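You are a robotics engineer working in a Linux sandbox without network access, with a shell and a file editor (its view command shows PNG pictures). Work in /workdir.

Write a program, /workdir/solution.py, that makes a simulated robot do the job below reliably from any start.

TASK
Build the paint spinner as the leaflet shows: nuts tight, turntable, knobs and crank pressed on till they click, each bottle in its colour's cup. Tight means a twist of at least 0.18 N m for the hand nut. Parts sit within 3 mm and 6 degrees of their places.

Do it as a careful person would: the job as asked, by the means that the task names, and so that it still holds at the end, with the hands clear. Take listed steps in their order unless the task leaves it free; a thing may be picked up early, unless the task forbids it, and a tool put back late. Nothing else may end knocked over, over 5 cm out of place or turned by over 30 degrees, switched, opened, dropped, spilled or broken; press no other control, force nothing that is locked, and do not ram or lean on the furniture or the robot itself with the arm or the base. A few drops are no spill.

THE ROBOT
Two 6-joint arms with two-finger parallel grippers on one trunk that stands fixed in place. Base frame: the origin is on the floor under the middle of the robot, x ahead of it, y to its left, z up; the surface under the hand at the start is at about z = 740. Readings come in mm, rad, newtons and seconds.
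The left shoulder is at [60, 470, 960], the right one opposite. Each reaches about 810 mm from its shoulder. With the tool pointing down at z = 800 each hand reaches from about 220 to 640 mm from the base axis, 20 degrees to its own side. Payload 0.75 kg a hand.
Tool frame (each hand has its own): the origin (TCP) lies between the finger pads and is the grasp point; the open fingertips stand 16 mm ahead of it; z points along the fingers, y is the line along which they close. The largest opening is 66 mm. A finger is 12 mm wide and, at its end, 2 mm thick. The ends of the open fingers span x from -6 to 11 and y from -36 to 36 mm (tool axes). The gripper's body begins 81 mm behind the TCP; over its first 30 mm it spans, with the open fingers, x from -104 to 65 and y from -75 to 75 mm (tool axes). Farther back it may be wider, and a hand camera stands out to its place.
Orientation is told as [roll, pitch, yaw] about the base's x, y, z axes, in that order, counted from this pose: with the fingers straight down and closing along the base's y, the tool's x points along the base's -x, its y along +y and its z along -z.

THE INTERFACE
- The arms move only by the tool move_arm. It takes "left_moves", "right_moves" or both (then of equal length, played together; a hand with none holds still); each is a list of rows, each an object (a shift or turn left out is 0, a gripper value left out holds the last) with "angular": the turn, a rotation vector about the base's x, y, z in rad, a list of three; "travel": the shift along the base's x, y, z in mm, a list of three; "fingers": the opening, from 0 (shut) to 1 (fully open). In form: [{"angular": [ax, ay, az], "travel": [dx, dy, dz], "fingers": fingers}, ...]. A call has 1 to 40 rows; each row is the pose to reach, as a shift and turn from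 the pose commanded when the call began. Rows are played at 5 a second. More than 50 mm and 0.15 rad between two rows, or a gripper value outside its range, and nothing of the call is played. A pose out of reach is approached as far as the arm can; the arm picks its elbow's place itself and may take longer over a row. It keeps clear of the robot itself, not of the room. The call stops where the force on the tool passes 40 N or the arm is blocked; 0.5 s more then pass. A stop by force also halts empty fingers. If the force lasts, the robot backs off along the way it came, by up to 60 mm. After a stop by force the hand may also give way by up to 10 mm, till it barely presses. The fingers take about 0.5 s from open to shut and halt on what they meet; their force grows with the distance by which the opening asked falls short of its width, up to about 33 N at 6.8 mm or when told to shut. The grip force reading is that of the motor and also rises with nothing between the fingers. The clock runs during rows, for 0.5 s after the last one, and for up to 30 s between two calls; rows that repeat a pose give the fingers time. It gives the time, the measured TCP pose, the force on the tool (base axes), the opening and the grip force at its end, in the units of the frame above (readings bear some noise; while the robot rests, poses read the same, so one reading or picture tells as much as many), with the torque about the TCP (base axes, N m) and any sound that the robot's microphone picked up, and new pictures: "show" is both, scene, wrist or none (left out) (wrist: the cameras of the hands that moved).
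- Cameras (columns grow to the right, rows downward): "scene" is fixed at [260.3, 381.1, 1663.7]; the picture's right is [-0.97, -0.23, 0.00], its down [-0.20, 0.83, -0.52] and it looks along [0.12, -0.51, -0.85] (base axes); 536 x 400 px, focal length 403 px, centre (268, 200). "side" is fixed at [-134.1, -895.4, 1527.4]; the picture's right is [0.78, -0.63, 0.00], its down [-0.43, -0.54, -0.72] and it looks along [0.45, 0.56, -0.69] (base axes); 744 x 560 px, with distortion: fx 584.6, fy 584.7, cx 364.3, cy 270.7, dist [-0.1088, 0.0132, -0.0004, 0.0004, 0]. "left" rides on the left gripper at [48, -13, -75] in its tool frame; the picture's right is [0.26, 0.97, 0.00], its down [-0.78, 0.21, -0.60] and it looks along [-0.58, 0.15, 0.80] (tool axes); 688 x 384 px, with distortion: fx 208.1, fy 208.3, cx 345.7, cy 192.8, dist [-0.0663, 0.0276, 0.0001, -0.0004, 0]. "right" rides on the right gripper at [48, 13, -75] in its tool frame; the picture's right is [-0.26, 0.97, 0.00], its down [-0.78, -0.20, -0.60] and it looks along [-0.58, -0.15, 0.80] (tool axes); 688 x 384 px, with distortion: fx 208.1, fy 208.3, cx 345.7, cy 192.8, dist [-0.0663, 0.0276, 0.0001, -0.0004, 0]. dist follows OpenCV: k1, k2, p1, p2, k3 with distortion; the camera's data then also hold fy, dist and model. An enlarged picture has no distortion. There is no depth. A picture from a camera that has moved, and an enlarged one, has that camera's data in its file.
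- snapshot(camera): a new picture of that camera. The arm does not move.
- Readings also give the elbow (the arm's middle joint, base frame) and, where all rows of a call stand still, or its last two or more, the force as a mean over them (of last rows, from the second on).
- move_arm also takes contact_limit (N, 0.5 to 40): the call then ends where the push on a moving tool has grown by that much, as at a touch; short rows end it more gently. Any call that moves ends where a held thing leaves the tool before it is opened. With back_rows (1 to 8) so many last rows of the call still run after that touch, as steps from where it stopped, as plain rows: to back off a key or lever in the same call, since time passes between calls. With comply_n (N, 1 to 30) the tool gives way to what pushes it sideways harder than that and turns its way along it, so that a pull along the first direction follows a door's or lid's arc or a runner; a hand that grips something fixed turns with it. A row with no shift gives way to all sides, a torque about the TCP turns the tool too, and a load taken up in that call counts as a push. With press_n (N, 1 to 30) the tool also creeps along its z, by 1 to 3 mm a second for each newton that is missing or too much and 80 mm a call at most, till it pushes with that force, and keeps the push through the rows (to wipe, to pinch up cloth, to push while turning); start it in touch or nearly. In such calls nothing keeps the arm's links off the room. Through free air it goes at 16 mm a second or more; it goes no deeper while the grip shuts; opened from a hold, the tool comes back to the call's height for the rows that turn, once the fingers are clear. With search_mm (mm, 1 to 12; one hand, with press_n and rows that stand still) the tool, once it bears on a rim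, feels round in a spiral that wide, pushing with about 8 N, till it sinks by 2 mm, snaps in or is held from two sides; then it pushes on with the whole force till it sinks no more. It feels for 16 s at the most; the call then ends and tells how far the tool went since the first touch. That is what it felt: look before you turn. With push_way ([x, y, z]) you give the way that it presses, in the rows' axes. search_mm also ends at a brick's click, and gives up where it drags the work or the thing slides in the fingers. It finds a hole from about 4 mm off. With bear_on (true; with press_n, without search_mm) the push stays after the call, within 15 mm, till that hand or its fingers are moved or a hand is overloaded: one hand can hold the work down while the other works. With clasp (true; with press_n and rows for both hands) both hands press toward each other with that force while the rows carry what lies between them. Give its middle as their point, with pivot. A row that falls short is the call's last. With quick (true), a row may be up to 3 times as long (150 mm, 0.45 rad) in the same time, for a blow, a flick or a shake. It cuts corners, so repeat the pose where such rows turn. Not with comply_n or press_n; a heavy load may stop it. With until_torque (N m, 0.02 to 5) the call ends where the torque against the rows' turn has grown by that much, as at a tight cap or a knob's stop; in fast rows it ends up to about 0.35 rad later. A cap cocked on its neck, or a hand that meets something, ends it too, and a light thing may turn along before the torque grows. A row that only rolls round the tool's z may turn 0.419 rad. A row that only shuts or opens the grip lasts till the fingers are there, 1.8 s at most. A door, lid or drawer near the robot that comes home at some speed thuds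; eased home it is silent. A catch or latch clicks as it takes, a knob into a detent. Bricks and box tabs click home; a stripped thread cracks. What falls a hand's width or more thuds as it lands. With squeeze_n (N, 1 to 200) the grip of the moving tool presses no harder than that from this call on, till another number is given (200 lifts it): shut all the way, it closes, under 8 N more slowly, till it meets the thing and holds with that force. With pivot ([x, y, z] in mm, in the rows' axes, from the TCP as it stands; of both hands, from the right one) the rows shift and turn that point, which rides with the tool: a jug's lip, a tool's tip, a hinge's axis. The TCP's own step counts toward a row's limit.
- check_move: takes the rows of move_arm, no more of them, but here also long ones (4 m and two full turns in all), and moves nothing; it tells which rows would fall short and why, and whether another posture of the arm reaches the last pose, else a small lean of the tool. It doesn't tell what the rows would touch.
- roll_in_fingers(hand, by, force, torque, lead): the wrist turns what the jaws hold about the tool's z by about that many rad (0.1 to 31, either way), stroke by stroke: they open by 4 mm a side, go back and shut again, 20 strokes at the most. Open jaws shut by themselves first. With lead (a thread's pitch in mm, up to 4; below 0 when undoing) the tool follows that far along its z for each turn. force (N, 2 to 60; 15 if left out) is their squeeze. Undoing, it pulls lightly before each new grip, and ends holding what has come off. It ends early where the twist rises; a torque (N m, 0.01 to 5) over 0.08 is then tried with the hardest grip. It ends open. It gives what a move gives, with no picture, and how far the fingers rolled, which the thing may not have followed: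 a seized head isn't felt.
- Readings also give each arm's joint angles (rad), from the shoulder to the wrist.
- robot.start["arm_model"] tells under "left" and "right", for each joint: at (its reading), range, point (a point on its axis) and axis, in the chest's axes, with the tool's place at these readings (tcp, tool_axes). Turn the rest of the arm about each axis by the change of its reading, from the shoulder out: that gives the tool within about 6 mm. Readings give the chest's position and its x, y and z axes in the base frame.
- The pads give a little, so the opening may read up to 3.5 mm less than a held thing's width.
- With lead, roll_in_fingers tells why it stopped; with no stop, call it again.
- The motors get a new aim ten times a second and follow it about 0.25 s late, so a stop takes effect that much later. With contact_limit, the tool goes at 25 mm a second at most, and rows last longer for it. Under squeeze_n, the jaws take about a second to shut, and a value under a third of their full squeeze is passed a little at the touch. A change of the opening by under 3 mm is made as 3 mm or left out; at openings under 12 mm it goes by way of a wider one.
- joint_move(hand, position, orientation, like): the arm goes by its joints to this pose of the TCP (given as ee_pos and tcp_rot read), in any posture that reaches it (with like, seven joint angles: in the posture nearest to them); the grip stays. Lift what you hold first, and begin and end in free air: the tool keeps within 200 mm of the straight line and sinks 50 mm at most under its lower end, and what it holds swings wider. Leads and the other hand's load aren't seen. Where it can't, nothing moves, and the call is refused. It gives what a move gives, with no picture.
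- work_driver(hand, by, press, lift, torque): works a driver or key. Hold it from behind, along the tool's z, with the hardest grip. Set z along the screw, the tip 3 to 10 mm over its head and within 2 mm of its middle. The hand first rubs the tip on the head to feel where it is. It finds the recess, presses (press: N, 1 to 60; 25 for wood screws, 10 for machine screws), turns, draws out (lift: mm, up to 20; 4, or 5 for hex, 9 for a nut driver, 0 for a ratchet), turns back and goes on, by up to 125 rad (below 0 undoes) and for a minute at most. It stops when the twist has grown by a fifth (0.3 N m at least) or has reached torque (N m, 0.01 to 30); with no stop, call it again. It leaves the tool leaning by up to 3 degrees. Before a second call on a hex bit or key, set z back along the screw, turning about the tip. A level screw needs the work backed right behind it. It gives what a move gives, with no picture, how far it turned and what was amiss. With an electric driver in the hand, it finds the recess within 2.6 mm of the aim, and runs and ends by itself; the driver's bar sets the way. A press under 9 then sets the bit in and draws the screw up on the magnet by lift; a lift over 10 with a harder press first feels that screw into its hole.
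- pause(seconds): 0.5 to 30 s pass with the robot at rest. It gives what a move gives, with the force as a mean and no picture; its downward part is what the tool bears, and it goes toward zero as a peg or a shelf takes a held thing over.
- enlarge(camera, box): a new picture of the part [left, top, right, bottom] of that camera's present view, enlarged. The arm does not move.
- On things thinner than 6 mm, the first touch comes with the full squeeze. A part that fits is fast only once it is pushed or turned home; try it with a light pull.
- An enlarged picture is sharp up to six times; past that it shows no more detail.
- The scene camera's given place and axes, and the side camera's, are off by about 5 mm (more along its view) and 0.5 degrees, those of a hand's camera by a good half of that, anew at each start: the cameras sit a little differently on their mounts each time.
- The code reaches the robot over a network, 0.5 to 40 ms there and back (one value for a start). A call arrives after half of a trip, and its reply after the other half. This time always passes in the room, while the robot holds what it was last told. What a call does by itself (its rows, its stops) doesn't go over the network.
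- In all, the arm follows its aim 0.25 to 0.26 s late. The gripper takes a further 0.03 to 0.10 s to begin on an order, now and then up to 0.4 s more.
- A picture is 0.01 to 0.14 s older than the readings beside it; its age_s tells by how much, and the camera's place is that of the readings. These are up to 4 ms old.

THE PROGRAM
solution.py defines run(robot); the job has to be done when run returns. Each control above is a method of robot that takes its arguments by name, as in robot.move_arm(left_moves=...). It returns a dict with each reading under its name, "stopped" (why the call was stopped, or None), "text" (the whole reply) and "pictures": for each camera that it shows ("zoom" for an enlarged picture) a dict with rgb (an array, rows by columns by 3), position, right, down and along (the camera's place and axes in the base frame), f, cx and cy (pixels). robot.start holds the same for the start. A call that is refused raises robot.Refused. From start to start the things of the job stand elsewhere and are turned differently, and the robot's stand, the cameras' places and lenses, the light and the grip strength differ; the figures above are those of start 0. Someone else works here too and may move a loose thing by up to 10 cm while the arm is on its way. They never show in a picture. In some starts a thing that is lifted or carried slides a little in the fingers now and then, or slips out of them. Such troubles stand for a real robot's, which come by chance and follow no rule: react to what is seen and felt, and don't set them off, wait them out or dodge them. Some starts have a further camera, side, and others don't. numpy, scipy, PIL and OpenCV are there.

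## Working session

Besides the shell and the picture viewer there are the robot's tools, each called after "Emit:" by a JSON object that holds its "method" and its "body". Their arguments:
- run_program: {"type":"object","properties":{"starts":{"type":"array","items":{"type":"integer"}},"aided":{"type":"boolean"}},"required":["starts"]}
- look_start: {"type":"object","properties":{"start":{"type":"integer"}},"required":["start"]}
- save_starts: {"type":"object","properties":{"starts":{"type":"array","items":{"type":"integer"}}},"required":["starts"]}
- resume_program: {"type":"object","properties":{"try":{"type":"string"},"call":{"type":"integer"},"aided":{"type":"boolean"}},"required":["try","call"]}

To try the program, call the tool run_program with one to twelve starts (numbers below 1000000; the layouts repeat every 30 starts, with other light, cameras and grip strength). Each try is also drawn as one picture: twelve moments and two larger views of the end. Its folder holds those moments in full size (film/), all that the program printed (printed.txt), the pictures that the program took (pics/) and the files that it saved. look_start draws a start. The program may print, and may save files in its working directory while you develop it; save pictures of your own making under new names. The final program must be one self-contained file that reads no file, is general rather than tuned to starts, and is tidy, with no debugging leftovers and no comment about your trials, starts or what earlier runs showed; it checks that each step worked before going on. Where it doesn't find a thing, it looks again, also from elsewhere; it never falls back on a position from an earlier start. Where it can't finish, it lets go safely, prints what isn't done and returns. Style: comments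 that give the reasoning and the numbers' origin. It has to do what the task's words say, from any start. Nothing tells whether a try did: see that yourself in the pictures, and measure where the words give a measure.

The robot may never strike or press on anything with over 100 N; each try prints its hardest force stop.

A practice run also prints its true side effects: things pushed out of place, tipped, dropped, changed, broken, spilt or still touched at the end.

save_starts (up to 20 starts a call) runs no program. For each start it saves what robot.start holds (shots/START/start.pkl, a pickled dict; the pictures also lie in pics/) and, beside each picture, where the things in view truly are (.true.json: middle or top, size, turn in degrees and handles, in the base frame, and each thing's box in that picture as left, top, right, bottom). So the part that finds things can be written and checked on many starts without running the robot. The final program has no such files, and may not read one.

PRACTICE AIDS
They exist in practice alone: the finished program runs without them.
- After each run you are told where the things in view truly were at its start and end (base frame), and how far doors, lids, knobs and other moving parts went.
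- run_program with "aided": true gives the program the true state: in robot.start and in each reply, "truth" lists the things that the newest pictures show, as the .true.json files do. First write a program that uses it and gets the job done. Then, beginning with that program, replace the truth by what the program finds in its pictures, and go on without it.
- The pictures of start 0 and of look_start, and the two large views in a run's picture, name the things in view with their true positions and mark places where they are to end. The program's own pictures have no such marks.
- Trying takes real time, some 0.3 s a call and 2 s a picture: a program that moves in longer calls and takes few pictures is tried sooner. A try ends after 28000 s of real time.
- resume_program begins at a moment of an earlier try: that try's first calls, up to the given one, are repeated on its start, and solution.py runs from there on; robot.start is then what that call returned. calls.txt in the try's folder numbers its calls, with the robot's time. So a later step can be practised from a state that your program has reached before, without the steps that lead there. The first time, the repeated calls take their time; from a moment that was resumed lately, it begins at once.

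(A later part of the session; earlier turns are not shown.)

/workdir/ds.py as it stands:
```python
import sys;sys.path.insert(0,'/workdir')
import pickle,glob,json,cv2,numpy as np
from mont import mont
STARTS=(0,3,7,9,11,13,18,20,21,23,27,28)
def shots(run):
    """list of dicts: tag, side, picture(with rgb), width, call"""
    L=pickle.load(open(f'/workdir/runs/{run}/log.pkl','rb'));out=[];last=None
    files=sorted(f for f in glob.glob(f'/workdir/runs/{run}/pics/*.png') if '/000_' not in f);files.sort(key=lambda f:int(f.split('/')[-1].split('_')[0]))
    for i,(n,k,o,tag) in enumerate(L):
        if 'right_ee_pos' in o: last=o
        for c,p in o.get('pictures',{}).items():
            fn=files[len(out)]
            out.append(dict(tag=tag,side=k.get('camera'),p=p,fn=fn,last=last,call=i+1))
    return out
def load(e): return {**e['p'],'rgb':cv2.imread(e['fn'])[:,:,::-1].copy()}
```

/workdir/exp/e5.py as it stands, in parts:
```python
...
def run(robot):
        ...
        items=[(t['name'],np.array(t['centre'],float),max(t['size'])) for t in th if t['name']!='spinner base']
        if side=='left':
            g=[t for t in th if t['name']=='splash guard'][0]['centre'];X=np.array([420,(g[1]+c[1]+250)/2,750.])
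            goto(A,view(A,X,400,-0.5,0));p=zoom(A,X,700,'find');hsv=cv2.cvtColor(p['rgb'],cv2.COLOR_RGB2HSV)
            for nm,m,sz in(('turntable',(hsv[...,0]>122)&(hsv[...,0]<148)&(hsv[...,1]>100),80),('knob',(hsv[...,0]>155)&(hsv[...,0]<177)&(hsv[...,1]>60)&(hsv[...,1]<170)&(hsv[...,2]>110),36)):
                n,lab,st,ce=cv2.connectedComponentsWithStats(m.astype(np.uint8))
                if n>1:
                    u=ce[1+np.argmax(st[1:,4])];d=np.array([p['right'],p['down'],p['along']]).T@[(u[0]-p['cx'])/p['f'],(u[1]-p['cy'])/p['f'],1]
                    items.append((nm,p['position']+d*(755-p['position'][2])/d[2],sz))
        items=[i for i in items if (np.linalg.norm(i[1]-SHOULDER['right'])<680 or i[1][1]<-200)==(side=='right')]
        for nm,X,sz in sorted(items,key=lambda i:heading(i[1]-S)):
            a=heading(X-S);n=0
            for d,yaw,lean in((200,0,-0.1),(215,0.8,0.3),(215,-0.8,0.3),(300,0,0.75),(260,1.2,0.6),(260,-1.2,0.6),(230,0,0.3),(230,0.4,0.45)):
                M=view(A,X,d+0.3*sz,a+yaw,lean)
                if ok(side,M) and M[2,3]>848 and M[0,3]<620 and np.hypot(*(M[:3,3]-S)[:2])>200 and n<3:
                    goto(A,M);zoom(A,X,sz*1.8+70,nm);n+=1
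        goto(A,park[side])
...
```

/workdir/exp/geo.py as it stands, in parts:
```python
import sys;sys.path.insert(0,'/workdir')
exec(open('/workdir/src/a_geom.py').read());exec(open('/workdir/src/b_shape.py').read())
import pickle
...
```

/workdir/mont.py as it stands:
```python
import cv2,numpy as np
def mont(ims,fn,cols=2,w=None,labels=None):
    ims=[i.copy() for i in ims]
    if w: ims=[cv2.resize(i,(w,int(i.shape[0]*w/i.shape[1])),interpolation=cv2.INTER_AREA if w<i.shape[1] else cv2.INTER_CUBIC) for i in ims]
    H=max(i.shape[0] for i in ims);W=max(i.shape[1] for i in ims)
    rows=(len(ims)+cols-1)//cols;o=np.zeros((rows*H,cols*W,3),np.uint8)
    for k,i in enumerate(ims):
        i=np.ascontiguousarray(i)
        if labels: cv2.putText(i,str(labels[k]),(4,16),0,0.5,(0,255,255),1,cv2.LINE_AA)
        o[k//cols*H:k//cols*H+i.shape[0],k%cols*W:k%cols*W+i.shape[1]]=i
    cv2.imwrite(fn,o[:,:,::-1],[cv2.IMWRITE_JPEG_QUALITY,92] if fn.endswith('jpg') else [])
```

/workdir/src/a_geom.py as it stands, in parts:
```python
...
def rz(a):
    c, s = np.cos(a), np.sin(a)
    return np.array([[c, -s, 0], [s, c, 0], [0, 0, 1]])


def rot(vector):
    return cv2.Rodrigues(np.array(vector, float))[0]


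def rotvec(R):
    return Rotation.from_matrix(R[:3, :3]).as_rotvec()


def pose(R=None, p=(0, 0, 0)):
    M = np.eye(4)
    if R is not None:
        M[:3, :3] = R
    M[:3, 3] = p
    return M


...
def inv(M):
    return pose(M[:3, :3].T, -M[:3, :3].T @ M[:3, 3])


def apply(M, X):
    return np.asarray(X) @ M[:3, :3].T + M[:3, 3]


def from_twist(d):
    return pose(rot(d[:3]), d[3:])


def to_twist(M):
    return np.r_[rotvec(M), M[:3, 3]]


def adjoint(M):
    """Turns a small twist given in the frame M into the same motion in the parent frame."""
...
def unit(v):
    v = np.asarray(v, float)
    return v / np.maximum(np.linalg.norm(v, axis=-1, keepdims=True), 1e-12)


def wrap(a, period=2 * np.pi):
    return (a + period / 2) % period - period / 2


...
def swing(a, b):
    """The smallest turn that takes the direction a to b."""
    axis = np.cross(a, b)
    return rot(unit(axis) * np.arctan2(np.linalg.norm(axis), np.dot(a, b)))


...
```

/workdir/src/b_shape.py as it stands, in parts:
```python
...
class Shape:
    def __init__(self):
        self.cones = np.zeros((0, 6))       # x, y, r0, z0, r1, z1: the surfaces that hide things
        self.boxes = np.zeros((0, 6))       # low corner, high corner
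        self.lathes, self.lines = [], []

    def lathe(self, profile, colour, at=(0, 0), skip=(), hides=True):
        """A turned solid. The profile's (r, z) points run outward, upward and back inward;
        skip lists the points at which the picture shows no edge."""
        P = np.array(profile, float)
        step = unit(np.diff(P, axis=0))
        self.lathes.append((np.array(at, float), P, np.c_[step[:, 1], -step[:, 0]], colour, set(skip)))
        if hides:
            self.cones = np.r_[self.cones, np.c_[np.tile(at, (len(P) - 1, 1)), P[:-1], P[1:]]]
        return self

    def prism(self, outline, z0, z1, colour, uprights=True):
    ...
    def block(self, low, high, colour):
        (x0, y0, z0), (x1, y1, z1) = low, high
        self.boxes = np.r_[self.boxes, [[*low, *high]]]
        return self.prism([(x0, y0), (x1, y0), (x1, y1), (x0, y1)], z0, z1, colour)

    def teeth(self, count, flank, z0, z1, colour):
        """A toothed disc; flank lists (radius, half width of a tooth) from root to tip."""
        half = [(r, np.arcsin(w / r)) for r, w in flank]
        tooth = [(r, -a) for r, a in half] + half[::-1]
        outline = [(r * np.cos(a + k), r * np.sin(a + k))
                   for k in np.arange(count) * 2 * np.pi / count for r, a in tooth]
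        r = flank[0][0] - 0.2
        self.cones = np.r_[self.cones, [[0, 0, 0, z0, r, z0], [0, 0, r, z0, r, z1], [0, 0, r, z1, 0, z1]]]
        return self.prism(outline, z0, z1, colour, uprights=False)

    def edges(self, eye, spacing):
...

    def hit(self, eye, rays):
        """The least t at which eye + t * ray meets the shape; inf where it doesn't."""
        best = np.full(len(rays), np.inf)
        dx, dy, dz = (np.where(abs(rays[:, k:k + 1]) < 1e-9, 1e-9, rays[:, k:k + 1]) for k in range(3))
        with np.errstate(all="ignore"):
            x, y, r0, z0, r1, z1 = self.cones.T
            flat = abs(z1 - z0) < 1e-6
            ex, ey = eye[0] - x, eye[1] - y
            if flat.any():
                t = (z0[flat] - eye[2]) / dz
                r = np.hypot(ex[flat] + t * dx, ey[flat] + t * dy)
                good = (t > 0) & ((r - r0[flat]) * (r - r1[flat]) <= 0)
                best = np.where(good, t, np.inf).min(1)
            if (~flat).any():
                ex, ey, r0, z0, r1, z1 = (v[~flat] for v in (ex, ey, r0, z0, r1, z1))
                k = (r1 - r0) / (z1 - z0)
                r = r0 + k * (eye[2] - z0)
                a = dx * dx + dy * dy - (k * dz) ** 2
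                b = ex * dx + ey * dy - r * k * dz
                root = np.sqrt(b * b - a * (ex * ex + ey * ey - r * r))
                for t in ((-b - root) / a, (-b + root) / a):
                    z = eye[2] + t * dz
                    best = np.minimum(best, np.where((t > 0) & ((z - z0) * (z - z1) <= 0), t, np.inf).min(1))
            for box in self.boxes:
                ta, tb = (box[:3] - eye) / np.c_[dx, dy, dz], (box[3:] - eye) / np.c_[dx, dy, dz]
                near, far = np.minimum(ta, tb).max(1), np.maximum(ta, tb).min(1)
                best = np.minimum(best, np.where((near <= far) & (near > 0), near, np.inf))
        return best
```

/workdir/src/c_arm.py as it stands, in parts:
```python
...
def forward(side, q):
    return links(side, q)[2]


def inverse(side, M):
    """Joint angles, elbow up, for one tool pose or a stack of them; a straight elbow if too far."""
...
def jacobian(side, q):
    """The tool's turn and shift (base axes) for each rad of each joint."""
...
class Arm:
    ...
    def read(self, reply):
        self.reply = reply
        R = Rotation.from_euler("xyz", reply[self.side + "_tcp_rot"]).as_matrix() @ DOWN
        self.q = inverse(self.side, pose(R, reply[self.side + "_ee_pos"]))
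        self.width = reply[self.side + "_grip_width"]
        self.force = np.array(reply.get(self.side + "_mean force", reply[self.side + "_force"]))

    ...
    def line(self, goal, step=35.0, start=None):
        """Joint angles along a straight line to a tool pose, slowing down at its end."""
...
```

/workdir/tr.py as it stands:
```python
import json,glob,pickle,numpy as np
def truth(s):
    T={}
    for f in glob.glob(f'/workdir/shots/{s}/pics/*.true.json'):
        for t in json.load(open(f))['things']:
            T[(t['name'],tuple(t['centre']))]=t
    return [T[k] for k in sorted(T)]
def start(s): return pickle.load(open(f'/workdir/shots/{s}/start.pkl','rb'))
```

View /workdir/v/a.jpg

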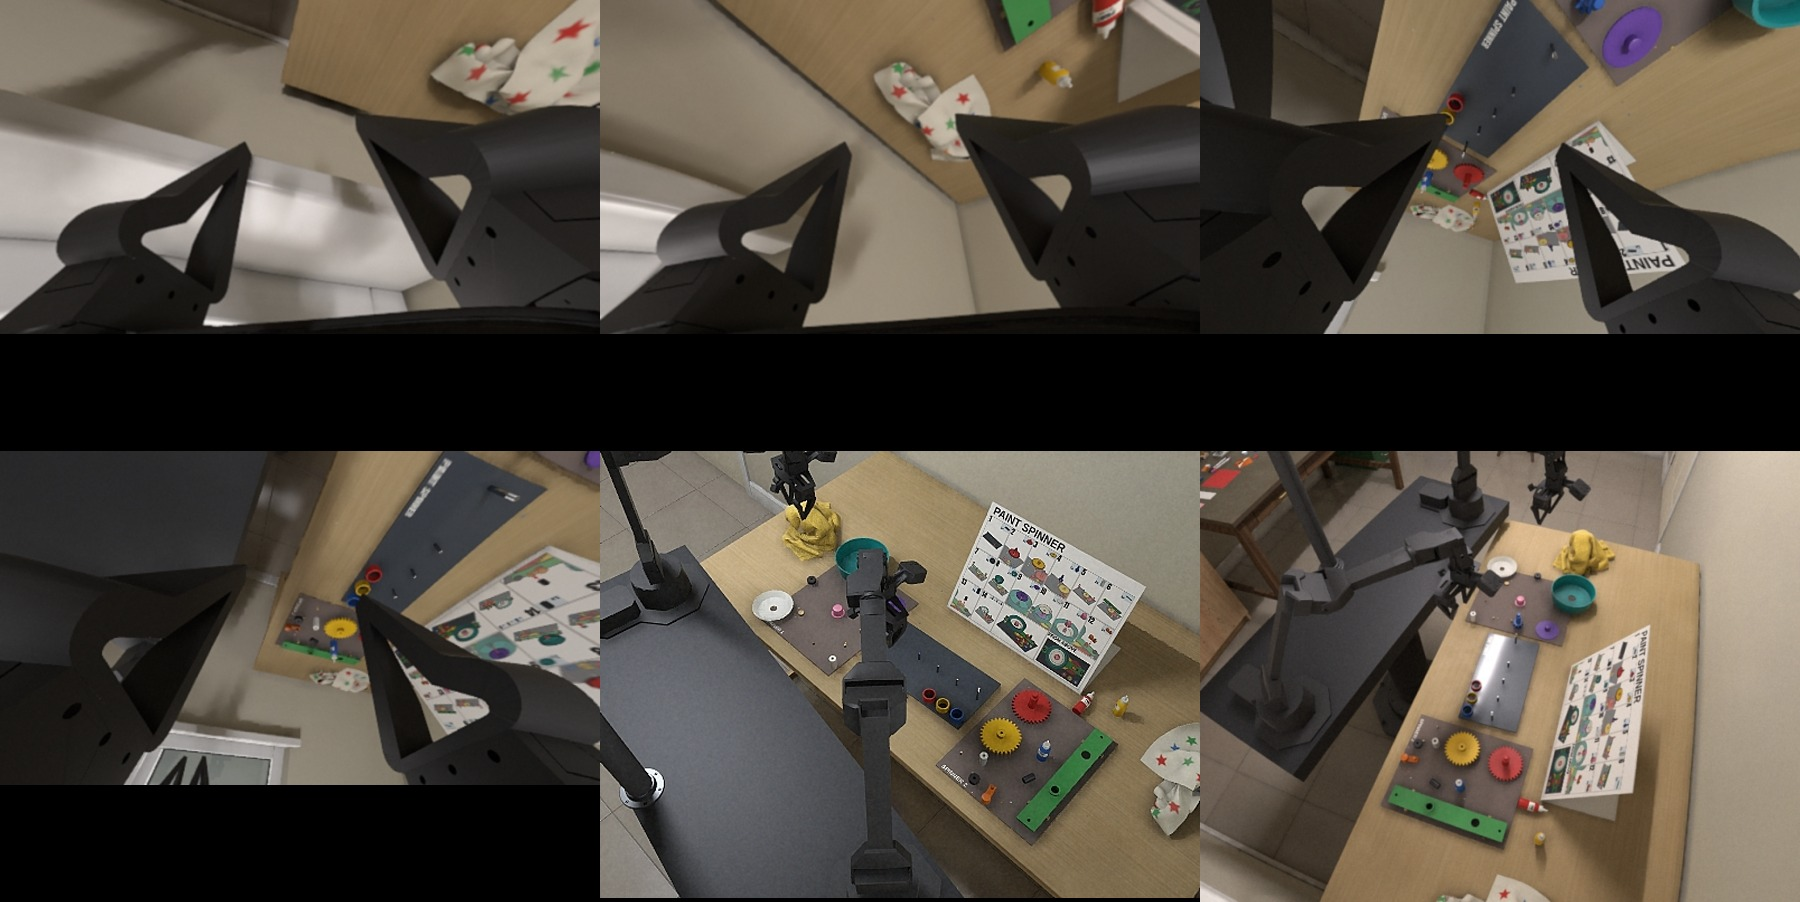

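```bash
cd /workdir
python3 - <<'E'
import sys;sys.path.insert(0,'/workdir')
from ds import *
S=shots('009_start3')
W=[e for e in S if e['tag']=='cal']
mont([load(e)['rgb'] for e in W],'v/a.jpg',4,440)
print([ (load(e)['rgb'].shape,round(e['p']['f'])) for e in W[:3]])
E
```

```text
[((382, 688, 3), 398), ((382, 688, 3), 379), ((382, 688, 3), 568)]
```

View /workdir/v/a.jpg

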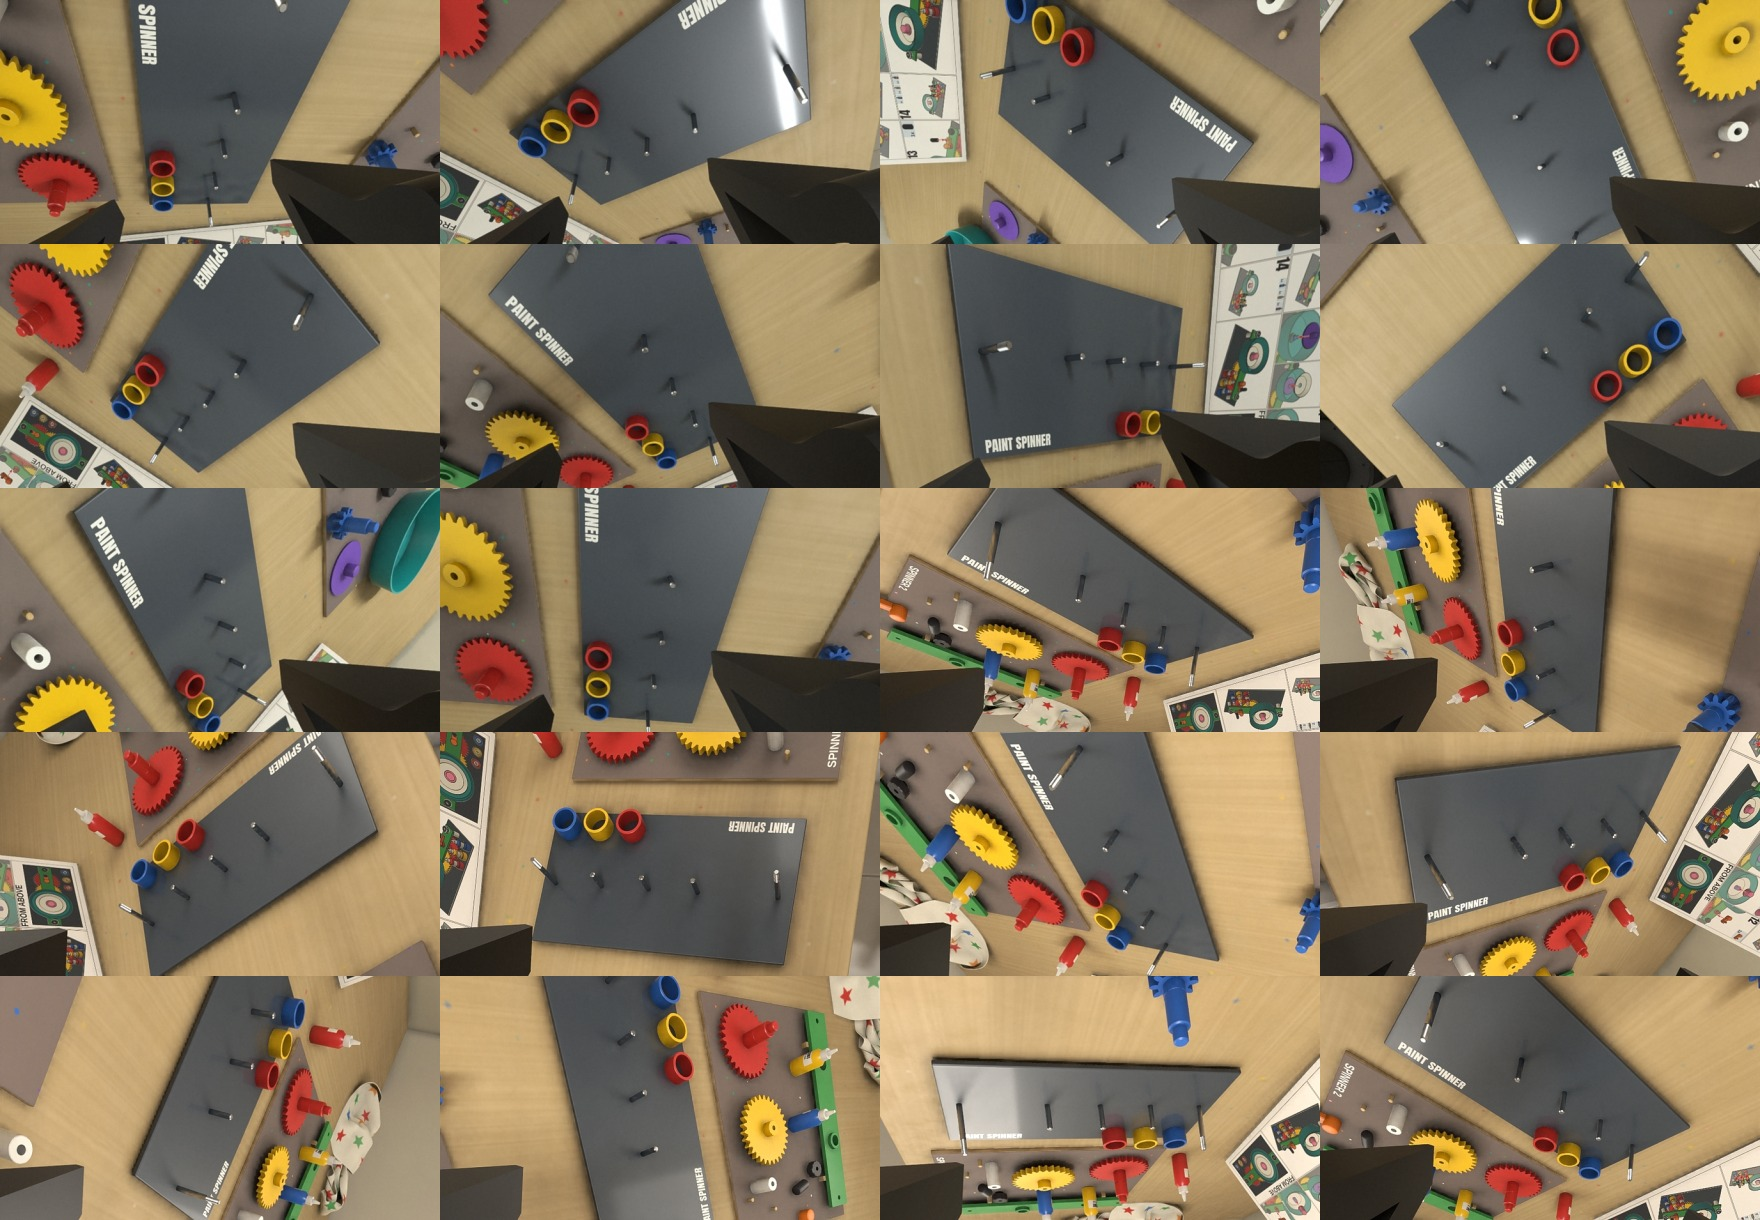

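```bash
cd /workdir && cat > src/d_see.py <<'E'


# ---------------------------------------------------------------------------------------------
# Pictures, and fitting a shape's pose to them.
# ---------------------------------------------------------------------------------------------

def ramp(x, zero, one):
    return np.clip((x - zero) / (one - zero), 0, 1)


def sample(image, uv):
    """The image's values at any array of pixel positions."""
    flat = uv.reshape(-1, uv.shape[-2], 2).astype(np.float32)
    values = cv2.remap(image, flat[..., 0], flat[..., 1], cv2.INTER_LINEAR, borderMode=cv2.BORDER_REPLICATE)
    return values.reshape(uv.shape[:-1] + image.shape[2:])


def camera_pose(picture):
    axes = np.array([picture["right"], picture["down"], picture["along"]]).T
    return pose(Rotation.from_matrix(axes).as_matrix(), picture["position"])


class View:
    """An enlarged (and so undistorted) picture from a hand's camera."""

    def __init__(self, picture, arm):
        self.arm, self.opening = arm, arm.width
        self.q = inverse(arm.side, camera_pose(picture) @ inv(arm.told_mount))
        self.f, self.centre = picture["f"], np.array([picture["cx"], picture["cy"]]) - 0.5
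        self.rgb = cv2.GaussianBlur(picture["rgb"].astype(np.float32), (0, 0), 0.8)
        self.size = np.array(self.rgb.shape[1::-1])
        self.maps = {}
        self.update()

    def update(self):
        """Places the camera by the arm's present calibration, and marks what the fingers hide."""
        self.tool = forward(self.arm.side, self.q + self.arm.offset)
        self.pose = self.tool @ self.arm.mount
        self.eye = self.pose[:3, 3]
        self.hidden = np.zeros(self.rgb.shape[:2], np.uint8)
        for corners in finger_blocks(self.opening, self.arm.mount_doubt):
            hull = cv2.convexHull(np.clip(self.project(apply(self.tool, corners)), -2e4, 2e4).astype(np.int32))
            cv2.fillConvexPoly(self.hidden, hull, 1)

    def project(self, X):
        X = (X - self.eye) @ self.pose[:3, :3]
        return X[..., :2] / np.maximum(X[..., 2:], 1) * self.f + self.centre

    def rays(self, uv):
        xy = (np.asarray(uv) - self.centre) / self.f
        return unit(np.concatenate([xy, np.ones_like(xy[..., :1])], -1)) @ self.pose[:3, :3].T

    def at_height(self, uv, z):
        rays = self.rays(uv)
        return self.eye + rays * (z - self.eye[2]) / np.minimum(rays[..., 2:], -1e-3)

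    def shows(self, uv, margin=2):
        inside = ((uv >= margin) & (uv < self.size - 1 - margin)).all(-1)
        column, row = np.moveaxis(np.clip(uv + 0.5, 0, self.size - 1).astype(int), -1, 0)
        return inside & (self.hidden[row, column] == 0)

    def scale(self, X):
        """Pixels for a millimetre at this place."""
        return self.f / max((X - self.eye) @ self.pose[:3, 2], 30)

    def colour(self, name):
        """How well each pixel fits the named colour, from 0 to 1."""
        if name not in self.maps:
            if "hsv" not in self.maps:
                self.maps["hsv"] = cv2.split(cv2.cvtColor(self.rgb * self.arm.balance, cv2.COLOR_RGB2HSV))
            self.maps[name] = colour_match(name, *self.maps["hsv"]).astype(np.float32)
        return self.maps[name]

    def colours_at(self, names, uv):
        """The match with each point's own colour; the points run along the first axis."""
        values = np.zeros(uv.shape[:-1], np.float32)
        for name in set(names):
            values[names == name] = sample(self.colour(name), uv[names == name])
        return values


class Edges:
    """The points of a shape's edges that a view shows, with their normals in the picture."""

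    def __init__(self, view, shape, M, others=(), spacing=5.0):
        eye = apply(inv(M), view.eye)
        X, along, outward, names = shape.edges(eye, spacing / view.scale(M[:3, 3]))
        uv = view.project(apply(M, X))
        keep = view.shows(uv)
        self.share = keep.mean()                # of the edges, those in the picture and past the fingers
        far = np.linalg.norm(X - eye, axis=1)
        keep[keep] = shape.hit(eye, unit(X[keep] - eye)) > far[keep] - 0.6
        for other, N in others:
            keep[keep] = other.hit(apply(inv(N), view.eye), view.rays(uv[keep]) @ N[:3, :3]) > far[keep] - 1.5
        self.X, self.uv, self.names = apply(M, X[keep]), uv[keep], names[keep]
        self.normal = unit(view.project(self.X + along[keep] @ M[:3, :3].T * 0.1) - self.uv)[:, ::-1] * (1, -1)
        out = view.project(self.X + outward[keep] @ M[:3, :3].T * 0.1) - self.uv
        self.normal *= np.where((out * self.normal).sum(1) < 0, -1, 1)[:, None]
        beside = view.rays(self.uv + 1.5 * self.normal) @ M[:3, :3]
        self.outline = outward[keep].any(1) & (shape.hit(eye, beside, self.names) == np.inf)

    def across(self, steps):
        return self.uv[:, None] + self.normal[:, None] * np.asarray(steps)[None, :, None]

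    def by_colour(self, view, reach):
        """How far out along each normal the shape's colour ends, and how clearly."""
        steps = np.arange(-reach - 3, reach + 4)
        uv = self.across(steps)
        total = np.cumsum(view.colours_at(self.names, uv), axis=1)
        drop = (2 * total[:, 3:-3] - total[:, :-6] - total[:, 6:]) / 3 * view.shows(uv[:, 3:-3], 0)
        best = (drop * np.exp(-(steps[3:-3] / reach) ** 2)).argmax(1)
        return steps[best + 3] + 0.5, ramp(drop[np.arange(len(best)), best], 0.15, 0.6) * self.outline

    def by_gradient(self, view, reach):
        """How far along each normal the nearest clear edge lies, to a fraction of a pixel."""
        steps = np.arange(-reach - 1, reach + 1.1, 0.5)
        values = sample(view.rgb, self.across(steps))
        slope = np.linalg.norm(values[:, 2:] - values[:, :-2], axis=2)
        slope /= np.sqrt((values[:, 1:-1].mean(2) + 15) / 120)      # an edge in the dark is fainter
        a, b, c = slope[:, :-2], slope[:, 1:-1], slope[:, 2:]
        merit = ((b >= c) & (b > a)) * np.minimum(b, 25) * np.exp(-1.4 * (steps[2:-2] / reach) ** 2)
        best = np.arange(len(b)), merit.argmax(1)
        a, b, c = a[best], b[best], c[best]
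        found = steps[best[1] + 2] + 0.25 * (a - c) / np.minimum(a - 2 * b + c, -1e-6) * (merit[best] > 0)
        return found, ramp(b, 2, 10) * (merit[best] > 0)

    def slopes(self, view, origin):
        """Pixels along the normals for each rad about the origin and each mm."""
        X = (self.X - view.eye) @ view.pose[:3, :3]
        G = np.c_[self.normal, -(self.normal * X[:, :2]).sum(1) / X[:, 2]] * view.f / X[:, 2:] @ view.pose[:3, :3].T
        return np.c_[np.cross(self.X - origin, G), G]


def moved(M, d):
    """M turned about its own origin and shifted, both in the base's axes."""
    return pose(rot(d[:3]) @ M[:3, :3], M[:3, 3] + d[3:])


def difference(M, N):
    return np.r_[rotvec(M[:3, :3] @ N[:3, :3].T), M[:3, 3] - N[:3, 3]]


def belief(turn, place, axes=np.eye(3)):
    """The information in a guess with these standard deviations about and along the axes."""
    A = np.kron(np.eye(2), axes)
    return A @ np.diag(1 / np.r_[np.broadcast_to(turn, 3), np.broadcast_to(place, 3)] ** 2.0) @ A.T


COARSE, FINE = (24, 12, 6), (4, 3, 2)       # reaches of the search in pixels, round by round


def fit(views, shape, M, prior, rounds=COARSE + FINE, others=(), guess=None):
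    """The pose that lays the shape's edges on the pictures', and the information in it.
    Long reaches go by colour, which has few false edges; short ones by the sharper gradient."""
    guess, information = M if guess is None else guess, np.zeros((6, 6))
    for reach in rounds:
        rows = []
        for view in views:
            edges = Edges(view, shape, M, others)
            if len(edges.X) >= 8:
                found, weight = (edges.by_colour if reach > 4 else edges.by_gradient)(view, reach)
                # The shapes are good to 0.15 mm, and neighbouring points err alike: count 40 at most.
                noise = np.hypot(0.22 * reach, 0.15 * view.scale(M[:3, 3]))
                rows.append(np.c_[edges.slopes(view, M[:3, 3]), found,
                                  weight / max(weight.sum() / 40, 1) / noise ** 2])
        if not rows:
            break
        rows = np.concatenate(rows)
        J, found, weight = rows[:, :6], rows[:, 6], rows[:, 7]
        d, pull = np.zeros(6), prior @ difference(M, guess)
        for width in reach * np.array([1, 0.6, 0.4, 0.4]):
            w = weight / (1 + ((found - J @ d) / width) ** 2) ** 2
            information = J.T @ (J * w[:, None])
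            d = np.linalg.solve(information + prior, J.T @ (w * found) - pull)
        M = moved(M, d)
    return M, information


def agreement(view, shape, M, others=()):
    """The shares of the edges that the picture bears out, of the outline at which the colour
    ends, and of the shape that is in view."""
    edges = Edges(view, shape, M, others)
    if edges.outline.sum() < 6:
        return 0.0, 0.0, 0.0
    slack = np.clip(0.45 * view.scale(M[:3, 3]), 0.9, 2.5)
    found, weight = edges.by_gradient(view, 3)
    inner, outer = view.colours_at(edges.names, edges.across([-1.2 - slack, 1.2 + slack]))[edges.outline].T
    return np.mean((abs(found) < slack) * np.minimum(2 * weight, 1)), np.mean(inner - outer), edges.share


def swing_into_place(view, shape, M, angle):
    """Tries turns of the camera up to this angle, and moves the shape to where its colours fit best."""
    edges = Edges(view, shape, M, spacing=9)
    if edges.outline.sum() < 6:
        return M
    gap = max(0.12 * angle * view.f, 2)
    rays, names = view.rays(edges.across([-gap, gap]))[edges.outline], edges.names[edges.outline]
    x, y, z = np.meshgrid(*(np.linspace(-angle, angle, n) for n in (15, 15, 5)))
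    sight = swing(view.pose[:3, 2], unit(M[:3, 3] - view.eye)) @ view.pose[:3, :3]
    turns = Rotation.from_rotvec(np.c_[x.ravel(), y.ravel(), z.ravel()] @ sight.T).as_matrix()
    uv = view.project(view.eye + 100 * np.einsum("tij,nkj->ntki", turns, rays))
    match = view.colours_at(names, uv)
    best = turns[((match[..., 0] - match[..., 1]) * view.shows(uv).all(-1)).sum(0).argmax()]
    return pose(best, view.eye - best @ view.eye) @ M
E
python3 - <<'E'
s=open('/workdir/src/b_shape.py').read()
i=s.index('    def hit(')
s=s[:i]+'''    def hit(self, eye, rays, colours=None):
        """The least t at which eye + t * ray meets the shape, inf where it doesn't. With a colour
        for each ray, only the surfaces of that colour count."""
        t = np.full((len(rays), len(self.cones) + len(self.boxes)), np.inf)
        rays = np.where(abs(rays) < 1e-9, 1e-9, rays)
        dx, dy, dz = rays.T[:, :, None]
        x, y, r0, z0, r1, z1 = self.cones.T
        ex, ey, flat = eye[0] - x, eye[1] - y, abs(z1 - z0) < 1e-6
        with np.errstate(all="ignore"):
            level = (z0 - eye[2]) / dz
            r = np.hypot(ex + level * dx, ey + level * dy)
            best = np.where(flat & (level > 0) & ((r - r0) * (r - r1) <= 0), level, np.inf)
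            k = (r1 - r0) / (z1 - z0)
            r = r0 + k * (eye[2] - z0)
            a, b = dx * dx + dy * dy - (k * dz) ** 2, ex * dx + ey * dy - r * k * dz
            root = np.sqrt(b * b - a * (ex * ex + ey * ey - r * r))
            for s in ((-b - root) / a, (-b + root) / a):
                z = eye[2] + s * dz
                best = np.minimum(best, np.where(~flat & (s > 0) & ((z - z0) * (z - z1) <= 0), s, np.inf))
        t[:, :len(self.cones)] = best
        for k, box in enumerate(self.boxes):
            ta, tb = (box[:3] - eye) / rays, (box[3:] - eye) / rays
            near, far = np.minimum(ta, tb).max(1), np.maximum(ta, tb).min(1)
            t[:, len(self.cones) + k] = np.where((near <= far) & (near > 0), near, np.inf)
        if colours is not None:
            t[colours[:, None] != np.array(self.cone_colours + self.box_colours)] = np.inf
        return t.min(1)
'''
s=s.replace("        self.lathes, self.lines = [], []\n","        self.cone_colours, self.box_colours, self.lathes, self.lines = [], [], [], []\n")
s=s.replace("""    def lathe(self, profile, colour, at=(0, 0), skip=(), hides=True):""","""    def lathe(self, profile, colour, at=(0, 0), skip=()):""")
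s=s.replace("""        if hides:
            self.cones = np.r_[self.cones, np.c_[np.tile(at, (len(P) - 1, 1)), P[:-1], P[1:]]]
""","""        self.cones = np.r_[self.cones, np.c_[np.tile(at, (len(P) - 1, 1)), P[:-1], P[1:]]]
        self.cone_colours += [colour] * (len(P) - 1)
""")
s=s.replace("""        self.boxes = np.r_[self.boxes, [[*low, *high]]]
""","""        self.boxes = np.r_[self.boxes, [[*low, *high]]]
        self.box_colours.append(colour)
""")
s=s.replace("""[0, 0, r, z1, 0, z1]]]
""","""[0, 0, r, z1, 0, z1]]]
        self.cone_colours += [colour] * 3
""")
open('/workdir/src/b_shape.py','w').write(s)
E
python3 - <<'E'
import sys;sys.path.insert(0,'/workdir')
from ds import *
S=shots('009_start3');ims=[]
for e in [e for e in S if e['tag']=='fingers' and e['side']=='right']:
    im=cv2.resize(((load(e)['rgb']/255.)**0.55*255).astype(np.uint8),None,fx=1.3,fy=1.3,interpolation=cv2.INTER_CUBIC)
    for x in range(0,688,50): cv2.line(im,(int(x*1.3),0),(int(x*1.3),6),(255,0,0));cv2.putText(im,str(x),(int(x*1.3)-10,18),0,0.35,(255,0,0))
    for y in range(50,384,50): cv2.line(im,(0,int(y*1.3)),(6,int(y*1.3)),(255,0,0));cv2.putText(im,str(y),(8,int(y*1.3)+4),0,0.35,(255,0,0))
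    ims.append(im);print(e['last']['right_grip_width'])
mont(ims,'v/a.jpg',2)
E
```

```text
65.9
44.1
21.8
0.0
```

View /workdir/v/a.jpg

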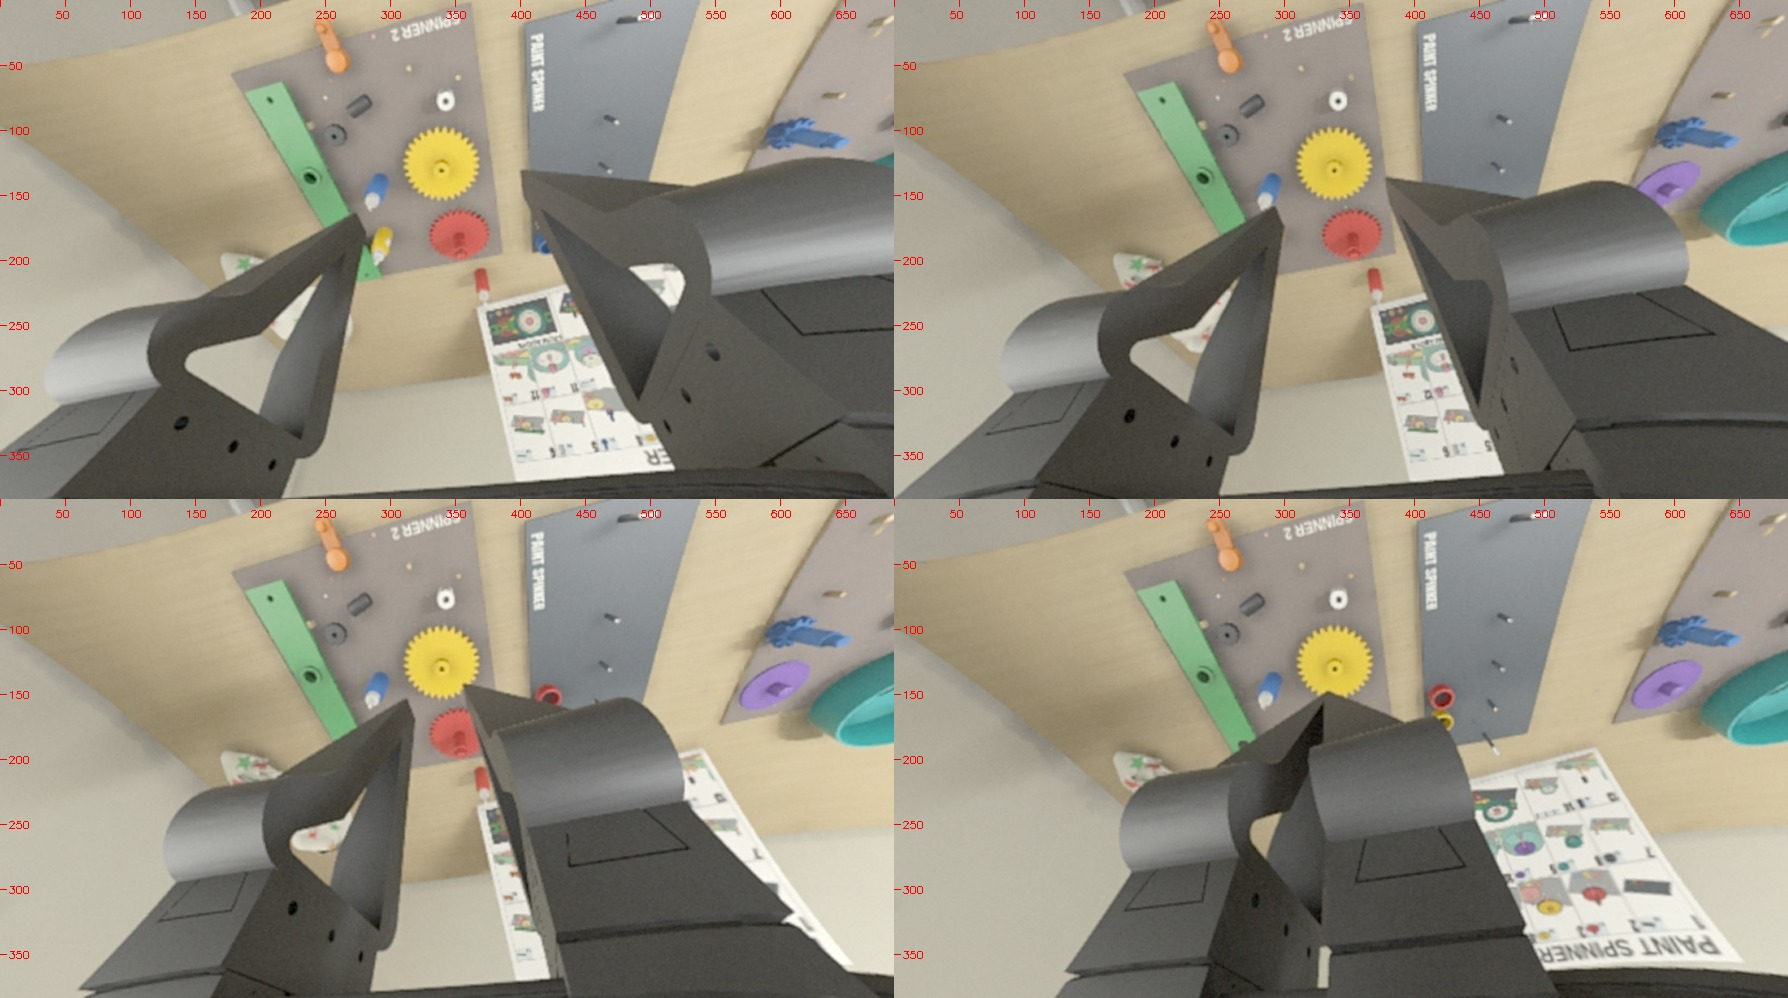

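```bash
cd /workdir && cat > src/e_cal.py <<'E'


# ---------------------------------------------------------------------------------------------
# Calibration. The hands lie some degrees off their readings because each joint's zero is off.
# Sightings of the base from many postures give these zeros and the cameras' places on the hands.
# ---------------------------------------------------------------------------------------------

JOINT_STEP = 0.0009         # rad: the scatter of a reading that comes in steps of 2.3 mrad


def cross_matrix(v):
    return np.cross(np.eye(3), v)


def calibrate(arms, sightings, base):
    """Sets the arms' offsets and mounts and returns the base's pose, by least squares. A sighting
    is a view, the base's pose in that camera and that pose's covariance in the camera's axes."""
    sigma = np.r_[np.tile([0.05] * 6 + [0.006] * 3 + [3.0] * 3, len(arms)), 10, 1e3, 1e3]
    misfits = []
    for _ in range(6):
        state = np.r_[np.concatenate([np.r_[a.offset, to_twist(inv(a.told_mount) @ a.mount)] for a in arms]), 0, 0, 0]
        H, g, misfits = np.diag(sigma ** -2.0), -state / sigma ** 2, []
        for view, seen, covariance in sightings:
            arm, k = view.arm, 12 * arms.index(view.arm)
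            tool = forward(arm.side, view.q + arm.offset)
            camera = tool @ arm.mount
            M, R = camera @ seen, camera[:3, :3]
            joints = adjoint(pose(None, tool[:3, 3] - M[:3, 3])) @ jacobian(arm.side, view.q + arm.offset)
            J = np.zeros((6, len(sigma)))
            J[:, k:k + 6], J[:, k + 6:k + 12] = joints, adjoint(pose(R, camera[:3, 3] - M[:3, 3]))
            J[2:5, -3:] = -np.eye(3)
            axes, miss = np.kron(np.eye(2), R), difference(M, base)
            W = np.linalg.inv(axes @ covariance @ axes.T + joints @ joints.T * JOINT_STEP ** 2)
            misfits.append(miss @ W @ miss)
            W /= 1 + misfits[-1] / 30                   # a false sighting counts for little
            H += J.T @ W @ J
            g -= J.T @ W @ miss
        d = np.linalg.solve(H, g)
        for k, arm in zip((0, 12), arms):
            arm.offset = arm.offset + d[k:k + 6]
            arm.mount = arm.mount @ from_twist(d[k + 6:k + 12])
        base = moved(base, np.r_[0, 0, d[-3:], 0])
    return base, np.array(misfits), np.sqrt(np.diag(np.linalg.inv(H)))


def sight_base(view, base):
    """A sighting of the base from its expected pose, which may be 7 degrees off; or None."""
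    loose = belief(0.1, 25)
    for M in (base, swing_into_place(view, BASE, base, 0.13)):
        M, information = fit([view], BASE, M, loose)
        edges, colours, share = agreement(view, BASE, M)
        if edges > 0.5 and colours > 0.4 and share > 0.4:
            axes = np.kron(np.eye(2), view.pose[:3, :3])
            return view, inv(view.pose) @ M, axes.T @ np.linalg.inv(information + loose / 100) @ axes
    return None
E
cat > src/c_parts.py <<'E'
TABLE=740
def colour_match(name,h,s,v):
    band=lambda mid,half: ramp(abs(wrap(h-mid,360)),half+6,half-2)
    if name=='red': return band(358,12)*ramp(s,.45,.6)
    if name=='yellow': return band(47,9)*ramp(s,.6,.75)
    if name=='blue': return band(215,15)*ramp(s,.42,.58)
    if name=='plate': return ramp(v,.5,.4)*np.maximum(ramp(s,.2,.12),band(205,60)*ramp(s,.5,.4))
    if name=='steel': return 0*h
def finger_blocks(opening,doubt):
    out=[]
    for sg in(-1,1):
        for pts in ([(x,u,z) for z,xs,us in((17,(-6,7),(0,2)),(-35,(-20,22),(0,22))) for x in xs for u in us],[(x,u,z) for z in(-28,-65) for x in(-20,27) for u in(0,22)]):
            P=np.array(pts,float);P[:,1]=sg*(P[:,1]+opening/2)
            out.append((P[:,None]+doubt*np.r_[np.eye(3),-np.eye(3)]).reshape(-1,3))
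    return out
def base_shape(p):
    s=Shape().block((-p['a'],-p['b'],-p['t']),(p['a'],p['b'],-0.3),'plate');s.lines=s.lines[:2]
    for x in(p['xs'],(p['xs']+p['xc'])/2,p['xc']): s.lathe([(p['rp'],0),(p['rp'],p['hp']-2),(p['rp']-1.5,p['hp']),(0,p['hp'])],'steel',(x,p['y']),skip=(0,1))
    for x in(-p['xp'],p['xp']): s.lathe([(p['rq'],0),(p['rq'],p['hq']-1.5),(p['rq']-1.2,p['hq']),(0,p['hq'])],'steel',(x,p['y']),skip=(0,1))
    for k,c in enumerate(('red','yellow','blue')): s.lathe([(p['ro'],0),(p['ro'],p['hc']),(p['ri'],p['hc']),(p['ri'],0)],c,(p['x0']+k*p['dx'],p['yc']),skip=(3,))
    return s
BP=dict(a=154.7,b=84.8,t=8,xs=-45.1,xc=75.3,rp=3,hp=28.2,y=10.1,xp=137.55,rq=3,hq=54.5,ro=15.8,ri=12.6,hc=17.5,x0=48.2,dx=42.1,yc=-63)
BASE=base_shape(BP)
E
cat > dev.py <<'E'
import sys,time;sys.path.insert(0,'/workdir')
from ds import *
from tr import truth,start
for _f in('a_geom','b_shape','c_arm','c_parts','d_see','e_cal'): exec(compile(open(f'/workdir/src/{_f}.py').read(),f'/workdir/src/{_f}.py','exec'))
np.set_printoptions(precision=2,suppress=True,linewidth=200)
TOLD={'right':from_twist(np.array([-0.4483,-0.5822,1.7594,47.30,13.20,-72.98])),'left':from_twist(np.array([-0.5436,-0.4182,1.2642,48.07,-13.10,-75.38]))}
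class FA:
    def __init__(s,side): s.side=side;s.offset=np.zeros(6);s.told_mount=TOLD[side];s.mount=TOLD[side].copy();s.width=66;s.mount_doubt=5;s.balance=np.ones(3,np.float32)/255
def mkview(e,arms):
    a=arms[e['side']];a.width=e['last'][e['side']+'_grip_width'];return View(load(e),a)
def draw(v,items,k=1,gam=0.7,others=(),mask=False,crop=None):
    im=cv2.resize((np.clip(v.rgb/255.,0,1)**gam*255).astype(np.uint8),None,fx=k,fy=k,interpolation=cv2.INTER_CUBIC)
    if mask:
        cs,_=cv2.findContours(cv2.resize(v.hidden,None,fx=k,fy=k),cv2.RETR_LIST,cv2.CHAIN_APPROX_SIMPLE);cv2.drawContours(im,cs,-1,(255,0,255),1)
    for sh,M in items:
        E=Edges(v,sh,M,others,spacing=5/k)
        for u,o in zip(E.uv,E.outline): cv2.circle(im,tuple(np.round(((u+0.5)*k-0.5)*16).astype(int)),10,(0,255,0) if o else (0,255,255),-1,cv2.LINE_AA,4)
    if crop is not None:
        c=(v.project(items[0][1][:3,3]+items[0][1][:3,2]*crop[1])*k);h=crop[0]*v.scale(items[0][1][:3,3])*k
        im=cv2.getRectSubPix(im,(int(2*h),int(2*h)),tuple(map(float,c)))
    return im
def calibrated(s):
    c=pickle.load(open('/workdir/exp/cal9.pkl','rb'))[s];arms={h:FA(h) for h in TOLD}
    for h in arms: arms[h].offset,arms[h].mount=c[h];arms[h].mount_doubt=1.5
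    return arms,c['base']
E
cat > exp/h4.py <<'E'
from dev import *
out={}
for s in STARTS:
    t0=time.time();S=shots(f'009_start{s}');arms={h:FA(h) for h in TOLD};b=[t for t in truth(s) if t['name']=='spinner base'][0]
    base=B0=pose(rz(np.radians(b['yaw'])),b['centre'][:2]+[748]);sights=[];Q=[]
    for e in S:
        if e['tag']!='cal': continue
        v=mkview(e,arms);r=sight_base(v,base)
        if r is None: Q.append('-');continue
        Q.append('%d/%d'%tuple(np.array(agreement(v,BASE,v.pose@r[1])[:2])*10));sights.append(r);base,mis,sd=calibrate(list(arms.values()),sights,base)
    print(s,' '.join(Q),'%.1fs'%(time.time()-t0));print('   mis',mis.astype(int),'base',difference(base,B0)[2:5]*(57.3,1,1))
    if s in(0,3):
      for h,a in arms.items(): print('   ',h,a.offset*1e3,to_twist(inv(a.told_mount)@a.mount)*([1e3]*3+[1]*3))
      print('   sd',sd*(([1e3]*9+[1]*3)*2+[1e3,1,1]))
    out[s]={**{h:(a.offset,a.mount) for h,a in arms.items()},'base':base,'sights':[(e[0].arm.side,e[0].q,e[1],e[2]) for e in sights]}
pickle.dump(out,open('exp/cal9.pkl','wb'))
E
cp exp/h4.py h4.py; python3 h4.py; rm h4.py
```

```text
Traceback (most recent call last):
  File "/workdir/h4.py", line 8, in <module>
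    v=mkview(e,arms);r=sight_base(v,base)
                       ~~~~~~~~~~^^^^^^^^
  File "/workdir/src/e_cal.py", line 49, in sight_base
    for M in (base, swing_into_place(view, BASE, base, 0.13)):
                    ~~~~~~~~~~~~~~~~^^^^^^^^^^^^^^^^^^^^^^^^
  File "/workdir/src/d_see.py", line 202, in swing_into_place
    match = view.colours_at(names, uv)
  File "/workdir/src/d_see.py", line 78, in colours_at
    values[names == name] = sample(self.colour(name), uv[names == name])
                            ~~~~~~^^^^^^^^^^^^^^^^^^^^^^^^^^^^^^^^^^^^^^
  File "/workdir/src/d_see.py", line 14, in sample
    values = cv2.remap(image, flat[..., 0], flat[..., 1], cv2.INTER_LINEAR, borderMode=cv2.BORDER_REPLICATE)
cv2.error: OpenCV(4.12.0) /io/opencv/modules/imgproc/src/imgwarp.cpp:1713: error: (-215:Assertion failed) dst.cols < SHRT_MAX && dst.rows < SHRT_MAX && src.cols < SHRT_MAX && src.rows < SHRT_MAX in function 'remap'
```

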